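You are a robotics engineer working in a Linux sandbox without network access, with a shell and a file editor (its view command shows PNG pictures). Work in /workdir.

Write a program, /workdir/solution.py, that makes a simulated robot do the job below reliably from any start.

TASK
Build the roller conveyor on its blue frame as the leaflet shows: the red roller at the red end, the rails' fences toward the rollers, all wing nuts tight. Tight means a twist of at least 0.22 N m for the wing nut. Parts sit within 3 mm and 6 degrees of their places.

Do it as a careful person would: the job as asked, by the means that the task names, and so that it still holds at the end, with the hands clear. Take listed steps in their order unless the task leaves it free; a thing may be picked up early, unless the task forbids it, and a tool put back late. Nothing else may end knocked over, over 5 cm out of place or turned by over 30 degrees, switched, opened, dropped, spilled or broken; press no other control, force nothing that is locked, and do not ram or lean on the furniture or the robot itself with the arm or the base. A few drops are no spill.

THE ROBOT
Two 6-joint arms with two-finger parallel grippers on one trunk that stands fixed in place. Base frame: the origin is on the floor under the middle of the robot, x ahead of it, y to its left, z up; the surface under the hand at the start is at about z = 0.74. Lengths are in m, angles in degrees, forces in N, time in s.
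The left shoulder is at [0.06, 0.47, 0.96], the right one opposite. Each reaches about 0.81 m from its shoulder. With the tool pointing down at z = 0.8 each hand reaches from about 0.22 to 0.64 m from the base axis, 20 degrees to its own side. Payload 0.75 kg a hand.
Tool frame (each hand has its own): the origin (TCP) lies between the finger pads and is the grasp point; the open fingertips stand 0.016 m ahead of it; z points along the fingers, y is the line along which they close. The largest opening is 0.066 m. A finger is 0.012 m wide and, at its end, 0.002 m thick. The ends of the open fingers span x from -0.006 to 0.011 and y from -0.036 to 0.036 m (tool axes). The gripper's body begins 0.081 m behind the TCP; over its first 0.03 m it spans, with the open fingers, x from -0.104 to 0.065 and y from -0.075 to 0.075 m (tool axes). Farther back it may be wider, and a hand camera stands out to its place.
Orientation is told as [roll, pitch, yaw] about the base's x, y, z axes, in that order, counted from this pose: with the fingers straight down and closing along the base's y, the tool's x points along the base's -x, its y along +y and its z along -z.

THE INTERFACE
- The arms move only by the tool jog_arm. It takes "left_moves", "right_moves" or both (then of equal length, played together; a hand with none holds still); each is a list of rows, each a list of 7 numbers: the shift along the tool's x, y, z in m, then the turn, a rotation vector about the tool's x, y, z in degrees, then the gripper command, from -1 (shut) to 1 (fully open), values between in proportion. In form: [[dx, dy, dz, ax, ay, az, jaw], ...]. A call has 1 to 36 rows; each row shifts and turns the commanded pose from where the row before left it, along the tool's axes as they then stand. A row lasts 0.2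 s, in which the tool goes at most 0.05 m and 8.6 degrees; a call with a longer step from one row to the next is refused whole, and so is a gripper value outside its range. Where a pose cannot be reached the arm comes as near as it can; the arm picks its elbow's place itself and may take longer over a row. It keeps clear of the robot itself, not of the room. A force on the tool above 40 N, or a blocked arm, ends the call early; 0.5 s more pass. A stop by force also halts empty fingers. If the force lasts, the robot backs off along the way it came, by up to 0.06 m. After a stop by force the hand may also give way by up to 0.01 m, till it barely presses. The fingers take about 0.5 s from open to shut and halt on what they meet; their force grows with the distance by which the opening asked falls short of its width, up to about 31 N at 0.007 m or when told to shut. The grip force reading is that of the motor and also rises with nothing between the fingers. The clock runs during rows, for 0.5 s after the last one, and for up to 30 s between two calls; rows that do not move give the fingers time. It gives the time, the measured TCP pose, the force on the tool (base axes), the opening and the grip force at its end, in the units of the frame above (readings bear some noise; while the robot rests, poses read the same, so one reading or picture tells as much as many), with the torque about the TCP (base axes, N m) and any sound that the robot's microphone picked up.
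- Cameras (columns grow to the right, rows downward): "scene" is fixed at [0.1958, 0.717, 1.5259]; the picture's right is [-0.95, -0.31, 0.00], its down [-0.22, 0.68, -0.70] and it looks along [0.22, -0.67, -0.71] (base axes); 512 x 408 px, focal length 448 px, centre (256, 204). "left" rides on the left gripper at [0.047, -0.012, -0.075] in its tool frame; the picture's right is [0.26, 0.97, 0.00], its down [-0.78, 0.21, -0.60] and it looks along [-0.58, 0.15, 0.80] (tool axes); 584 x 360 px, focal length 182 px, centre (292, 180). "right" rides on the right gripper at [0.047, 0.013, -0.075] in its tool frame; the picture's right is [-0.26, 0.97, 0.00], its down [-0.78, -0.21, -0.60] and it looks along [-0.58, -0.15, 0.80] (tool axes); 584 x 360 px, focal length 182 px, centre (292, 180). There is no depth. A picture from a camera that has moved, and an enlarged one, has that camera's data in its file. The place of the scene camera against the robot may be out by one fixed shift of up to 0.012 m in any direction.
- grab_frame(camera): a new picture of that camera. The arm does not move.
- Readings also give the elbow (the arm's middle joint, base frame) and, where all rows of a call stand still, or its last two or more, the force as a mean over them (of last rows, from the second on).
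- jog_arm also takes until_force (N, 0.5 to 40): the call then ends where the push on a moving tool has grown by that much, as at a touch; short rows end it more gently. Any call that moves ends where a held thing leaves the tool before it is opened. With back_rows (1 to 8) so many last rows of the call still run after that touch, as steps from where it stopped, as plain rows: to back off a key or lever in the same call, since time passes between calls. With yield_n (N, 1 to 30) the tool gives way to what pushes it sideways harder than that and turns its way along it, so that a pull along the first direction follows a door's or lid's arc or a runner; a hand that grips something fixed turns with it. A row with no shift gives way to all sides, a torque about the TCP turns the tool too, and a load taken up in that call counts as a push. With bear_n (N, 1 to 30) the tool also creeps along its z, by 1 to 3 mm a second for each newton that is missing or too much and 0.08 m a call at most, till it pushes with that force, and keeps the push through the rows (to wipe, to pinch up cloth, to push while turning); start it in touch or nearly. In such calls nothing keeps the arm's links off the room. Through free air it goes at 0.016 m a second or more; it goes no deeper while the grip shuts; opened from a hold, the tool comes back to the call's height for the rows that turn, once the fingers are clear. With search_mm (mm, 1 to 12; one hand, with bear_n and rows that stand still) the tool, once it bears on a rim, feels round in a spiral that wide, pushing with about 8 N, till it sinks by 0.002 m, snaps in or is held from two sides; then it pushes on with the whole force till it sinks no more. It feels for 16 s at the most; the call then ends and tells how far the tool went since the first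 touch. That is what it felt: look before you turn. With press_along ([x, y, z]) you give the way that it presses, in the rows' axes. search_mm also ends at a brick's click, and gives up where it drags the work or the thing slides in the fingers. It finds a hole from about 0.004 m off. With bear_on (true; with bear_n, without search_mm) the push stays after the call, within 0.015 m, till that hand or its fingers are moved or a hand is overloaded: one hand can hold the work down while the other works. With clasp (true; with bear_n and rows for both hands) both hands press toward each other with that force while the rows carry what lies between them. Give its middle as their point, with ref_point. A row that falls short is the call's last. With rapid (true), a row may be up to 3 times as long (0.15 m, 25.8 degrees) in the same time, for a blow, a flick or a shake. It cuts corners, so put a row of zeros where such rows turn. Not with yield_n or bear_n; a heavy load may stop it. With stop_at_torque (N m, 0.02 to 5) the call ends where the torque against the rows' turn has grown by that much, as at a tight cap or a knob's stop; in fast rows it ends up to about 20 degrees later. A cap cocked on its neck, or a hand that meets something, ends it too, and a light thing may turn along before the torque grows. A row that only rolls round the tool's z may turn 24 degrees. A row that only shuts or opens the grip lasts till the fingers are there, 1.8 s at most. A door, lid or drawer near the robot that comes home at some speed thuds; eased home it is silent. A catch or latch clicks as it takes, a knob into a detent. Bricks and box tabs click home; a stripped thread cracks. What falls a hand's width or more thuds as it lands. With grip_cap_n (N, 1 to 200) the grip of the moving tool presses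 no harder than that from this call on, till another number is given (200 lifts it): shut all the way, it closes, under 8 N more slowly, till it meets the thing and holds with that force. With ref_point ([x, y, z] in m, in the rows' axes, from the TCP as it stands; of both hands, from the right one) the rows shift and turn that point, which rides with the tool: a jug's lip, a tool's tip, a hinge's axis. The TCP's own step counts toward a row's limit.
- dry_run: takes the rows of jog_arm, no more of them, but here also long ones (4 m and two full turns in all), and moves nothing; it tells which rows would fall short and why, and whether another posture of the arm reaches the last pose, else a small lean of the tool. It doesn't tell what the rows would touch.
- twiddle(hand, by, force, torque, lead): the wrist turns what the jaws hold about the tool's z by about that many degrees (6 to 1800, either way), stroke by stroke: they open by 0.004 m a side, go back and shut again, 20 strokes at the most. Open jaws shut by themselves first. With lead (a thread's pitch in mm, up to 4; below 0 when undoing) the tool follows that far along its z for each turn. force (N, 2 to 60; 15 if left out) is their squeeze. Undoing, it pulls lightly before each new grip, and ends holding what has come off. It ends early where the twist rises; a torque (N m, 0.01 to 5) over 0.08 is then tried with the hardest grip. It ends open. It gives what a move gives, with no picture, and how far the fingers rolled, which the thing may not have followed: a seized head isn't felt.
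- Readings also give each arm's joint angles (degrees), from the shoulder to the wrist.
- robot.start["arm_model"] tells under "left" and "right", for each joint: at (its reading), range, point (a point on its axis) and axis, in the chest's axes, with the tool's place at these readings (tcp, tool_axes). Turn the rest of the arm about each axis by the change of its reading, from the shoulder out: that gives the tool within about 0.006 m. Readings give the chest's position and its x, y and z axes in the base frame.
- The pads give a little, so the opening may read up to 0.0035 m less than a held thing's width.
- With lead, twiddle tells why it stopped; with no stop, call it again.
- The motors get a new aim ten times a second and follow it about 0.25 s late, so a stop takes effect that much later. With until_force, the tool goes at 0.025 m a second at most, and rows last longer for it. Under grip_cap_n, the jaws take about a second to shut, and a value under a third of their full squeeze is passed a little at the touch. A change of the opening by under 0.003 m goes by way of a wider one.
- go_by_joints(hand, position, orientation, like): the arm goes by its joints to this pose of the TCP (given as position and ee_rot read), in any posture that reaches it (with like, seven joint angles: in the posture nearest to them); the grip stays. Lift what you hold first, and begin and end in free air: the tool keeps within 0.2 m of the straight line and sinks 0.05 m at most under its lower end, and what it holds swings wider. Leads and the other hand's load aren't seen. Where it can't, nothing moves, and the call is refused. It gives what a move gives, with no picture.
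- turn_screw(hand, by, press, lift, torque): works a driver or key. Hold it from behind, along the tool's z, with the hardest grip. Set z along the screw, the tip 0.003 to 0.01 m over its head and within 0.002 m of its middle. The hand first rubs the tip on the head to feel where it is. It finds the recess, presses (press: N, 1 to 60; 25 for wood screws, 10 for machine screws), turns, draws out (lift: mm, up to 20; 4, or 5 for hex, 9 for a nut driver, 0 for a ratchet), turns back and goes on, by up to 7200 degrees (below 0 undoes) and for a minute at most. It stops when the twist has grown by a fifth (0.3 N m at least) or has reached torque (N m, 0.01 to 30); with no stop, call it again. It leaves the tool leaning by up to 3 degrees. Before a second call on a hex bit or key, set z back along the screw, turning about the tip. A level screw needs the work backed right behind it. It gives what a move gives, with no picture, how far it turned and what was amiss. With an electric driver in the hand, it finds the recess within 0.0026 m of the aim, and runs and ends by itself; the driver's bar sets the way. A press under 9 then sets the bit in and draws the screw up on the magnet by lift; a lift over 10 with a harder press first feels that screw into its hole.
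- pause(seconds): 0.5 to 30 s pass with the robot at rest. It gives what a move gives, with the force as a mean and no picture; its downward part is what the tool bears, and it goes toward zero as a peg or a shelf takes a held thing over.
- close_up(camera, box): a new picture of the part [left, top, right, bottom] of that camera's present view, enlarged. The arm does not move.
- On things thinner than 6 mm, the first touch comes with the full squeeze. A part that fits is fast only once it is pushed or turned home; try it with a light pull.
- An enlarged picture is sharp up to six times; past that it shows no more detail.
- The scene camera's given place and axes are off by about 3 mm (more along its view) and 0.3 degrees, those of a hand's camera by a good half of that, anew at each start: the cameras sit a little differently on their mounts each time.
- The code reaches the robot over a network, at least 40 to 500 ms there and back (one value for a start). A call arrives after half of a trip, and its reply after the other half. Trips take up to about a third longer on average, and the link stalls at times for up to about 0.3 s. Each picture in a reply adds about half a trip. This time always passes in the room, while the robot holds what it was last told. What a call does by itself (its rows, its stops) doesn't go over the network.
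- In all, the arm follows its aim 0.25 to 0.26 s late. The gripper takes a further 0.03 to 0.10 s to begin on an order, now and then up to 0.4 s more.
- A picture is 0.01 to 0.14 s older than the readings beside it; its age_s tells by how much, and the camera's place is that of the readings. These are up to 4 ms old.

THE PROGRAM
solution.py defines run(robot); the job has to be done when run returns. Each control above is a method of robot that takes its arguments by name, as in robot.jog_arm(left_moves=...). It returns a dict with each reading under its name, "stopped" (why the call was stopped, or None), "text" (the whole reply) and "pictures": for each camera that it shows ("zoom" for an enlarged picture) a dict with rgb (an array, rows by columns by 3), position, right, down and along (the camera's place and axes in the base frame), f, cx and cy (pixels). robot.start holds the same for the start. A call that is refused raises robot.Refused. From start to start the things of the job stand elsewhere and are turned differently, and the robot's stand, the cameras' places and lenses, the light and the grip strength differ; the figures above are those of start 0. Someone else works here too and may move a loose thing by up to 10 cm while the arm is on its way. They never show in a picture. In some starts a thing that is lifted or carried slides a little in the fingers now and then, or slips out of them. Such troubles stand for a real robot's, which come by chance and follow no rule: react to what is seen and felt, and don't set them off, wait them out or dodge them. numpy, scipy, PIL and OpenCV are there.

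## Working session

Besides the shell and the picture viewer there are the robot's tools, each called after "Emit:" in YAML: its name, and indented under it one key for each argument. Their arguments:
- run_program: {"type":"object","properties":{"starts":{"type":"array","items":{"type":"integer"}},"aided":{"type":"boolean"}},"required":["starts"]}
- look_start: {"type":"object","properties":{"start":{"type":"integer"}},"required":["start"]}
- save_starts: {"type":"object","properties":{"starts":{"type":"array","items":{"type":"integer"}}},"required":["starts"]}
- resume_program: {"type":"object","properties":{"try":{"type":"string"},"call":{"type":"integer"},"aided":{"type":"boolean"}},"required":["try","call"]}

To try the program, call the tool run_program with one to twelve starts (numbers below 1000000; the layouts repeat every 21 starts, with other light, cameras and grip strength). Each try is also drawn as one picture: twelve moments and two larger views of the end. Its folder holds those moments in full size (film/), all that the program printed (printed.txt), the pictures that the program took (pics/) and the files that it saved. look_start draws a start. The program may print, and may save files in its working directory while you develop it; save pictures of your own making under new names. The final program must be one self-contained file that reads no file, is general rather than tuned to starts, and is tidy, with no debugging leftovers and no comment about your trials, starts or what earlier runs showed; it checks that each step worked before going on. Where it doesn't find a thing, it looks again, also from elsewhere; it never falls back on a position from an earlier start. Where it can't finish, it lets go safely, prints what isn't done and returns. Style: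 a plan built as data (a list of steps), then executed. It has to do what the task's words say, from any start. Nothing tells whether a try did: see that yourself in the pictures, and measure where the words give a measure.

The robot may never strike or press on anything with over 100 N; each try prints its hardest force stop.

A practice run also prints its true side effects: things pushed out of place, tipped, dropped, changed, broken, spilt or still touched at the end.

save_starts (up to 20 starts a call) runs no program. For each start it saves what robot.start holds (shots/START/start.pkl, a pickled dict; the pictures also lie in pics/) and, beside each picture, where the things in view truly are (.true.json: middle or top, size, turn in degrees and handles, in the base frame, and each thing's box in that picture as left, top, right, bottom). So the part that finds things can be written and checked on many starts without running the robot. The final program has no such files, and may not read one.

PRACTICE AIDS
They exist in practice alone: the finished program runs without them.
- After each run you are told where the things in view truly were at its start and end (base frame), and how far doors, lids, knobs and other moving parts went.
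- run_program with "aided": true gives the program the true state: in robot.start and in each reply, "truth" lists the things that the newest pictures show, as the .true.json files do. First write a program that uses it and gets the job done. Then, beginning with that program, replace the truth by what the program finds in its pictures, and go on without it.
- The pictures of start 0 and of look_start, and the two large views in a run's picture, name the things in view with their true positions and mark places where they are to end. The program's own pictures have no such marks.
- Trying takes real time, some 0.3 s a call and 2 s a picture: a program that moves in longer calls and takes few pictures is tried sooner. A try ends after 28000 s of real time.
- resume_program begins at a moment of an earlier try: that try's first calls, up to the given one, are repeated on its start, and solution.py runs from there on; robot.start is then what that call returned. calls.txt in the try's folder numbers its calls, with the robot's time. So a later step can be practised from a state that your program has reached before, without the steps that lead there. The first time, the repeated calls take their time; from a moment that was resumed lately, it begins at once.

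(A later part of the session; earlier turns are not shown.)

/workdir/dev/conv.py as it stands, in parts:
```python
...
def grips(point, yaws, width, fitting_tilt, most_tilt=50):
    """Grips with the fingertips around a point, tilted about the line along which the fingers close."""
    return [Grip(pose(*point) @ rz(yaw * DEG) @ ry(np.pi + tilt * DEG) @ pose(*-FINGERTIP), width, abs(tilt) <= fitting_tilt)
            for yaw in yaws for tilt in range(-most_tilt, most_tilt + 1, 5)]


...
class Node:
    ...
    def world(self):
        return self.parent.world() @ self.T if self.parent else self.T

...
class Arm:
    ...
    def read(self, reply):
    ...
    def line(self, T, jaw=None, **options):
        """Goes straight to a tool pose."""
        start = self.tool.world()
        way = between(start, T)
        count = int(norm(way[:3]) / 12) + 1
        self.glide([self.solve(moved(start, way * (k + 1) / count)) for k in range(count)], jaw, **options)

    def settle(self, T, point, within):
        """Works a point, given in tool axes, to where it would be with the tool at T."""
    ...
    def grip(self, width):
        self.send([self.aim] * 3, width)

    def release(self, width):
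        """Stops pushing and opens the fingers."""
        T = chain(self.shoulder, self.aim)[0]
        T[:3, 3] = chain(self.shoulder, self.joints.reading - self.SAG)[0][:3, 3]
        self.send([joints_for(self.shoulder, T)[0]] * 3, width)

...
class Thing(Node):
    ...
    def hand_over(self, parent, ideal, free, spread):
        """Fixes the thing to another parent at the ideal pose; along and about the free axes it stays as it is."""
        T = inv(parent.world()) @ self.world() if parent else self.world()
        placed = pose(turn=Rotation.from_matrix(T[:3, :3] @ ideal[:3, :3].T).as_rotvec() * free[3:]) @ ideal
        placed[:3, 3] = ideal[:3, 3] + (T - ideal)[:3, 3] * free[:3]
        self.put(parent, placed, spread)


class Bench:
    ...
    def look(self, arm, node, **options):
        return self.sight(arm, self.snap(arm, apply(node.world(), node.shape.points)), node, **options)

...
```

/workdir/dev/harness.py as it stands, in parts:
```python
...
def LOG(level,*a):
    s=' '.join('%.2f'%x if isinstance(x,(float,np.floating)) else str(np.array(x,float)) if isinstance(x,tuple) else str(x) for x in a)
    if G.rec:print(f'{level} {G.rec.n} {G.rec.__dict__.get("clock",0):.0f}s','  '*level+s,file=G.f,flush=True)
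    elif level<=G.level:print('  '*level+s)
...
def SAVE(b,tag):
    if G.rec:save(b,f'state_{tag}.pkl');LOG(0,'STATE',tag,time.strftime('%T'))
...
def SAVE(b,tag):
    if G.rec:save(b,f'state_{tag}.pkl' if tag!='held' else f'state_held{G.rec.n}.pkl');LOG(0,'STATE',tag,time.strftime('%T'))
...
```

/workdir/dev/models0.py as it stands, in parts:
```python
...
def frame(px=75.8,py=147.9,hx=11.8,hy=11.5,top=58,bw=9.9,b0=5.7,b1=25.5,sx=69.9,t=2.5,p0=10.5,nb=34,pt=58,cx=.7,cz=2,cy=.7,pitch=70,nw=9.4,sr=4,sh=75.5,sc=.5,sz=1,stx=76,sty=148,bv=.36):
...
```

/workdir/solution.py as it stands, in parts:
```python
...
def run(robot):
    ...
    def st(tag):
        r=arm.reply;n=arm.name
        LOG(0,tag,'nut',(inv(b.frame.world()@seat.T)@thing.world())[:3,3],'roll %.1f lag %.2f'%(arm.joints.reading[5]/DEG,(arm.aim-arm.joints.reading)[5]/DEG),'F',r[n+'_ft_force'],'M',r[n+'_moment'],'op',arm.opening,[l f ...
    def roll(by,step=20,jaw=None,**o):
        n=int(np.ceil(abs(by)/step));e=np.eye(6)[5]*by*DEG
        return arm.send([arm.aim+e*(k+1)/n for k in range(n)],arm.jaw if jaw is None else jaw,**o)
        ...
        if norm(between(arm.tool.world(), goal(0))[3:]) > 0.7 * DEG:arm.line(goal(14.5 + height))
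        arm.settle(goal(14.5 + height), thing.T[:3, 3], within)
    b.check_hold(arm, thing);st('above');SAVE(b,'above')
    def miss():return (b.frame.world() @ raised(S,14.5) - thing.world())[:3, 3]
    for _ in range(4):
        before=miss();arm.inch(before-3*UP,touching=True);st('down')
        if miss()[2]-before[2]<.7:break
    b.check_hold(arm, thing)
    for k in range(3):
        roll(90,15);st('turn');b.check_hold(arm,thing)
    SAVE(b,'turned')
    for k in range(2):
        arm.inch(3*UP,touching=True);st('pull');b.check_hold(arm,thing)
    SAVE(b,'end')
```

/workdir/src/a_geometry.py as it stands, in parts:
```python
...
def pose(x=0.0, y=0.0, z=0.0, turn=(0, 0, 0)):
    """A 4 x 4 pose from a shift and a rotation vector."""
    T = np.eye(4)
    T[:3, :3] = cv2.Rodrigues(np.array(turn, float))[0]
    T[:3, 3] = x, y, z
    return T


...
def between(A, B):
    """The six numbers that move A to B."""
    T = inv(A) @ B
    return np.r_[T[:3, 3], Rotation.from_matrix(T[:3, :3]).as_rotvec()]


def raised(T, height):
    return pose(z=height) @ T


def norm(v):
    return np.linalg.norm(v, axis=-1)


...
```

View /tmp/m.png

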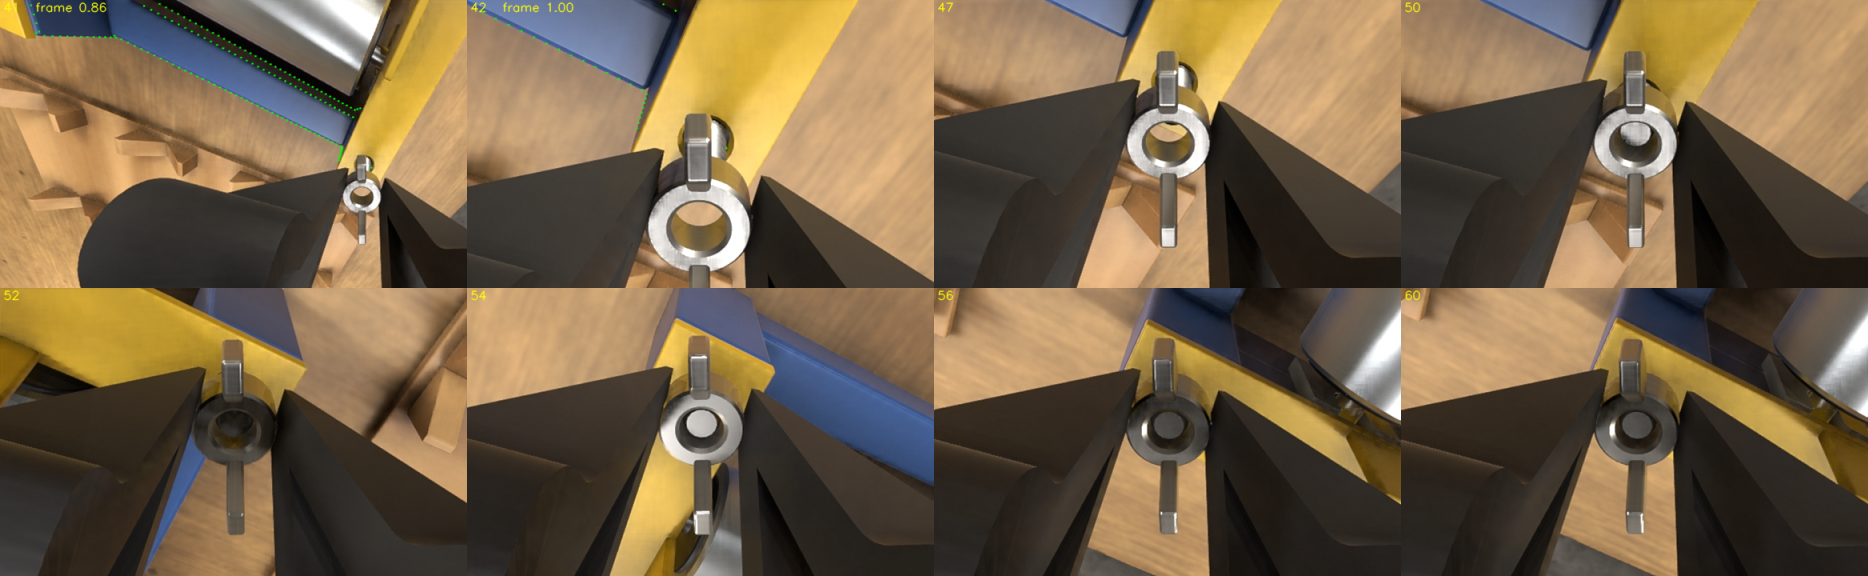

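```bash
cd /workdir && python - <<'E'
s=open('solution.py').read()
i=s.index("    for k in range(3):\n        roll(90")
s=s[:i]+'''    roll(270,15);st('turn')
    thing.hand_over(b.frame,inv(b.frame.world())@thing.world(),(0,0,0,0,0,0),(1,1,1,1,1,3))
    def centre():
        yaw=np.arctan2(thing.T[1,0],thing.T[0,0]);thing.put(b.frame,pose(*seat.T[:2,3],thing.T[2,3])@rz(yaw),(.1,.1,.7,.5,.5,6))
    def back():
        arm.release(46);roll(-180,23);centre();b.look(arm,b.frame,share=.03);b.look(arm,thing)
        T=min([thing.world()@t@NUT.grips[0].T for t in NUT.twins],key=lambda T:norm(between(arm.tool.world(),T)[3:]))
        arm.settle(T,FINGERTIP,(1,1,1));arm.grip(0);st('gripped')
    for k in range(24):
        back();q=arm.q[5]
        stop=roll(180,20 if thing.T[2,3]>64 else 5,stop_at_torque=.15)
        by=arm.q[5]-q;thing.T=thing.T@pose(z=-by/6.283*1.25)@rz(-by);st('stroke')
        if stop:
            LOG(0,'STOP',stop)
            if thing.T[2,3]<64:break
    SAVE(b,'seated');b.look(arm,thing)
    for k in range(10):
        roll(1.5 if k<6 else 3);st('tight')
        if k%3==0:b.look(arm,thing)
    arm.release(46);st('rel');arm.line(raised(arm.tool.world(),40));b.look(arm,b.frame,share=.03);b.look(arm,thing);st('end')
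    SAVE(b,'end')
'''
open('solution.py','w').write(s)
E
```

```text
(no output)
```

Emit:
resume_program:
  try: "016_start8"
  call: 718

```text
start 8: the program ran to its end; ended at 1368 s after 163 calls; force stops 0; side effects: none; picture: runs/019_start8/film.png
truly, at the start (base frame, m): saddle bush middle [0.504, -0.032, 0.754], turned -68.0 degrees; saddle bush middle [0.409, -0.045, 0.754], turned -23.0 degrees; saddle bush middle [0.571, -0.065, 0.754], turned 125.0 degrees; saddle bush middle [0.321, -0.184, 0.754], turned 159.0 degrees; saddle bush middle [0.295, -0.234, 0.754], turned -84.0 degrees; saddle bush middle [0.469, -0.218, 0.754], turned 129.0 degrees; saddle bush middle [0.586, 0.136, 0.754], turned -90.0 degrees; saddle bush middle [0.475, -0.175, 0.754], turned -180.0 degrees; steel roller middle [0.282, 0.435, 0.775], turned 4.0 degrees; steel roller middle [0.498, 0.449, 0.775], turned 4.0 degrees; steel roller middle [0.426, 0.444, 0.775], turned 4.0 degrees; brake roller middle [0.354, 0.439, 0.775], turned 4.0 degrees; guide rail middle [0.326, 0.112, 0.755], turned -89.0 degrees; guide rail middle [0.257, 0.11, 0.755], turned 90.0 degrees; wing nut middle [0.369, -0.109, 0.75], turned 157.0 degrees; wing nut middle [0.489, -0.076, 0.75], turned 178.0 degrees
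truly, at the end (base frame, m): steel roller middle [0.385, 0.275, 0.789], turned 93.0 degrees; steel roller middle [0.391, 0.136, 0.789], turned 93.0 degrees; steel roller middle [0.387, 0.206, 0.789], turned 93.0 degrees; brake roller middle [0.393, 0.066, 0.789], turned 93.0 degrees; guide rail middle [0.464, 0.175, 0.815], turned -87.0 degrees; guide rail middle [0.313, 0.167, 0.815], turned 93.0 degrees; wing nut middle [0.369, -0.109, 0.75], turned 157.0 degrees; wing nut middle [0.489, -0.076, 0.75], turned 178.0 degrees; wing nut middle [0.305, 0.315, 0.814], turned 14.0 degrees; conveyor frame middle [0.388, 0.171, 0.779], turned -87.0 degrees; roller cradle middle [0.391, 0.442, 0.752], turned -86.0 degrees; end disc middle [0.31, 0.645, 0.779], turned -90.0 degrees; ball bearing middle [0.31, 0.692, 0.775], turned -90.0 degrees; bearing cradle middle [0.31, 0.7, 0.753], turned -90.0 degrees; leaflet middle [0.735, 0.272, 0.873], turned -82.0 degrees; brass spacer middle [0.31, 0.746, 0.765], turned -90.0 degrees
```

```bash
cd /workdir; grep -E "^0|q 0.[0-5]" runs/019_start8/log.txt | sed 's/  */ /g;s/\[\]//' | cut -c3-190 | tail -n +6
```

```text
50 1178s down nut [-0.29 -0.94 13.04] roll -147.0 lag -0.32 F [-3.6, 2.1, 1.1] M [-0.02, 0.08, -0.02] op 15.90 
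51 1180s down nut [ 0.37 -1.05 10.85] roll -146.9 lag 0.20 F [-5.0, 1.6, -0.7] M [-0.11, 0.0, 0.0] op 15.90 
52 1181s down nut [ 0.31 -0.63 11.67] roll -146.7 lag 0.17 F [-3.9, 0.6, -2.0] M [-0.09, -0.06, 0.05] op 15.90 
54 1186s turn nut [ 1.42 0.55 10.83] roll 122.5 lag 0.95 F [1.0, -2.8, -6.6] M [0.02, 0.04, 0.1] op 15.90 
58 1190s see wing nut q 0.58 sh 1.00 chi 2 [ 0.1 -0.1 -0.7] [0.4 0.3 0.2]
60 1194s gripped nut [-0.03 -0. 10.32] roll -57.7 lag 0.27 F [2.4, 0.0, 1.0] M [-0.16, -0.1, -0.07] op 15.70 
61 1197s stroke nut [-0.02 -0. 9.7 ] roll 121.9 lag 0.73 F [1.7, -0.4, -0.5] M [-0.19, -0.1, 0.14] op 15.60 
68 1206s gripped nut [-0.01 -0.01 9.17] roll -56.9 lag -0.86 F [1.8, -2.9, 5.6] M [0.05, 0.11, 0.04] op 15.70 
69 1210s stroke nut [-0.01 -0.01 8.55] roll 122.3 lag -0.03 F [0.7, -0.7, 3.0] M [0.0, 0.06, 0.11] op 15.60 
78 1222s gripped nut [-0.01 0. 8.35] roll -56.5 lag -0.87 F [-4.9, 1.6, 1.7] M [-0.07, -0.15, 0.07] op 15.40 
79 1224s stroke nut [-0.01 0. 7.73] roll 122.2 lag 0.38 F [-0.7, -0.6, 2.0] M [-0.13, -0.02, 0.15] op 15.40 
85 1232s gripped nut [-0.02 0.02 7.59] roll -57.3 lag -0.40 F [0.4, 2.2, 0.8] M [-0.05, -0.19, -0.02] op 15.70 
86 1236s stroke nut [-0.02 0.02 6.97] roll 121.8 lag 0.52 F [0.4, -0.4, 0.7] M [-0.27, -0.21, 0.11] op 15.60 
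94 1247s gripped nut [-0.03 -0. 6.26] roll -57.4 lag -0.38 F [-4.2, 4.6, 0.9] M [-0.13, -0.16, -0.09] op 15.40 
95 1251s stroke nut [-0.02 -0. 5.64] roll 121.8 lag 0.36 F [-4.0, 4.2, -0.5] M [-0.26, -0.23, 0.1] op 15.40 
101 1259s gripped nut [-0.02 0.01 5.35] roll -57.7 lag -0.02 F [3.4, -1.1, 0.8] M [0.1, 0.04, -0.02] op 15.30 
102 1262s stroke nut [-0.02 0.01 4.72] roll 122.4 lag -0.10 F [3.1, -1.7, -1.1] M [-0.02, -0.05, 0.04] op 15.30 
109 1271s gripped nut [-0.01 0.01 4.75] roll -57.2 lag -0.43 F [1.5, -1.7, 2.5] M [0.06, 0.04, 0.04] op 15.30 
110 1275s stroke nut [-0.01 0.01 4.13] roll 121.3 lag 0.99 F [2.8, -2.2, -0.6] M [-0.17, 0.01, 0.17] op 15.30 
116 1283s gripped nut [-0.02 0.02 3.86] roll -57.5 lag -0.17 F [-5.1, 4.8, 2.0] M [-0.12, -0.15, -0.09] op 15.80 
117 1287s stroke nut [-0.02 0.02 3.24] roll 121.9 lag 0.39 F [-2.1, 2.6, 2.2] M [0.06, -0.01, 0.09] op 15.80 
122 1294s gripped nut [ 0.01 -0. 3.57] roll -57.2 lag -0.04 F [-1.0, 0.7, 0.4] M [-0.04, -0.07, -0.08] op 15.40 
123 1298s stroke nut [ 0.01 -0. 2.94] roll 122.0 lag 0.75 F [0.9, -1.0, -0.5] M [-0.04, 0.02, 0.15] op 15.40 
128 1305s gripped nut [ 0.01 -0.01 2.91] roll -57.3 lag 0.03 F [-0.9, 1.1, 0.4] M [-0.08, -0.12, 0.0] op 15.40 
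129 1319s stroke nut [ 0.01 -0.01 2.29] roll 121.7 lag 1.00 F [-0.9, -1.3, 0.7] M [-0.06, 0.06, 0.19] op 15.40 
135 1327s gripped nut [ 0.01 -0.02 2.34] roll -57.1 lag 0.05 F [1.3, -1.7, -0.4] M [-0.02, 0.09, 0.04] op 15.30 
136 1338s stroke nut [ 0.01 -0.02 1.71] roll 122.5 lag 0.41 F [-1.1, -2.1, 0.9] M [-0.16, -0.16, 0.14] op 15.30 
143 1347s gripped nut [ 0.01 -0.02 1.73] roll -57.2 lag -0.15 F [-3.9, 2.8, 0.4] M [-0.17, -0.21, 0.02] op 15.30 
144 1350s stroke nut [ 0.01 -0.02 1.66] roll -37.8 lag 0.00 F [1.2, -0.4, 2.5] M [-0.04, 0.0, -0.2] op 15.30 ['stopped in row 5 (left hand): the torque grew by the amount asked; the comman
144 1350s STOP stopped in row 5 (left hand): the torque grew by the amount asked; the commanded pose is now the measured one
144 1350s STATE seated 18:42:21
145 1350s see wing nut q 0.43 sh 0.81 chi 0 [-0. 0.2 0.1] [ 0. 0.1 -0.2]
146 1352s tight nut [ 0.01 -0.02 1.66] roll -37.2 lag 0.90 F [-0.2, -1.1, 1.3] M [0.13, 0.03, 0.25] op 15.40 
147 1352s see wing nut q 0.57 sh 0.79 chi 1 [-0. 0.4 -0.1] [-0.1 -0. 0.1]
148 1353s tight nut [ 0. -0.01 1.65] roll -36.3 lag 1.49 F [-0.3, -2.5, 1.2] M [0.04, 0.08, 0.42] op 15.40 
149 1354s tight nut [ 0. -0.01 1.65] roll -35.1 lag 1.82 F [-0.2, -1.0, 0.6] M [-0.03, 0.08, 0.42] op 15.40 
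150 1355s tight nut [ 0. -0.01 1.65] roll -33.4 lag 1.64 F [-3.1, 1.2, -0.6] M [-0.1, -0.22, 0.37] op 15.40 
151 1355s see wing nut q 0.56 sh 0.85 chi 0 [ 0.1 0. -0. ] [0. 0. 0.1]
152 1357s tight nut [ 0.01 -0.01 1.64] roll -32.3 lag 2.07 F [-0.4, -1.5, 0.7] M [0.01, 0.08, 0.44] op 15.40 
153 1358s tight nut [ 0.01 -0.01 1.64] roll -30.6 lag 1.83 F [0.7, -2.0, 1.2] M [-0.06, 0.17, 0.37] op 15.70 
154 1359s tight nut [ 0.01 -0.01 1.64] roll -27.5 lag 1.75 F [0.6, -1.8, 0.3] M [0.13, -0.08, 0.41] op 15.80 
156 1360s tight nut [ 0.01 -0.02 1.64] roll -24.3 lag 1.58 F [-1.8, 0.0, -0.1] M [0.1, -0.11, 0.47] op 16.00 
157 1361s tight nut [ 0.01 -0.02 1.64] roll -21.5 lag 1.74 F [-3.6, 0.0, 0.6] M [0.11, -0.08, 0.53] op 16.10 
158 1362s tight nut [ 0.01 -0.02 1.64] roll -18.7 lag 1.90 F [-2.2, -0.2, 0.6] M [0.12, -0.1, 0.56] op 16.20 
160 1364s rel nut [ 0. -0.02 1.62] roll -17.8 lag 1.03 F [1.1, 0.2, -0.2] M [0.03, 0.1, 0.09] op 46.30 
163 1366s see wing nut q 0.40 sh 0.94 chi 0 [-0.1 -0. 0. ] [-0. -0. 0.]
163 1366s end nut [ 0. -0.03 1.65] roll -17.5 lag 0.04 F [-0.7, -0.1, -5.3] M [-0.05, -0.14, 0.02] op 46.30 
163 1366s STATE end 18:42:46
```

```bash
cd /workdir && export OMP_NUM_THREADS=1; python dev/show.py 019_start8 58,145,151r,159r,162a,163 3; grep -E "see wing" runs/019_start8/log.txt | awk '{printf "%s:%s ",$2,$8}'
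```

```text
3:0.82 7:0.72 16:0.88 18:0.87 23:0.88 26:0.72 30:0.73 36:0.80 40:0.84 45:0.82 49:0.87 53:0.87 58:0.58 65:0.84 73:0.77 83:0.88 90:0.88 99:0.90 106:0.91 114:0.90 121:0.95 127:0.93 133:0.87 140:0.92 145:0.43 147:0.57 151:0.56 155:0.77 159:0.61 163:0.40 
```

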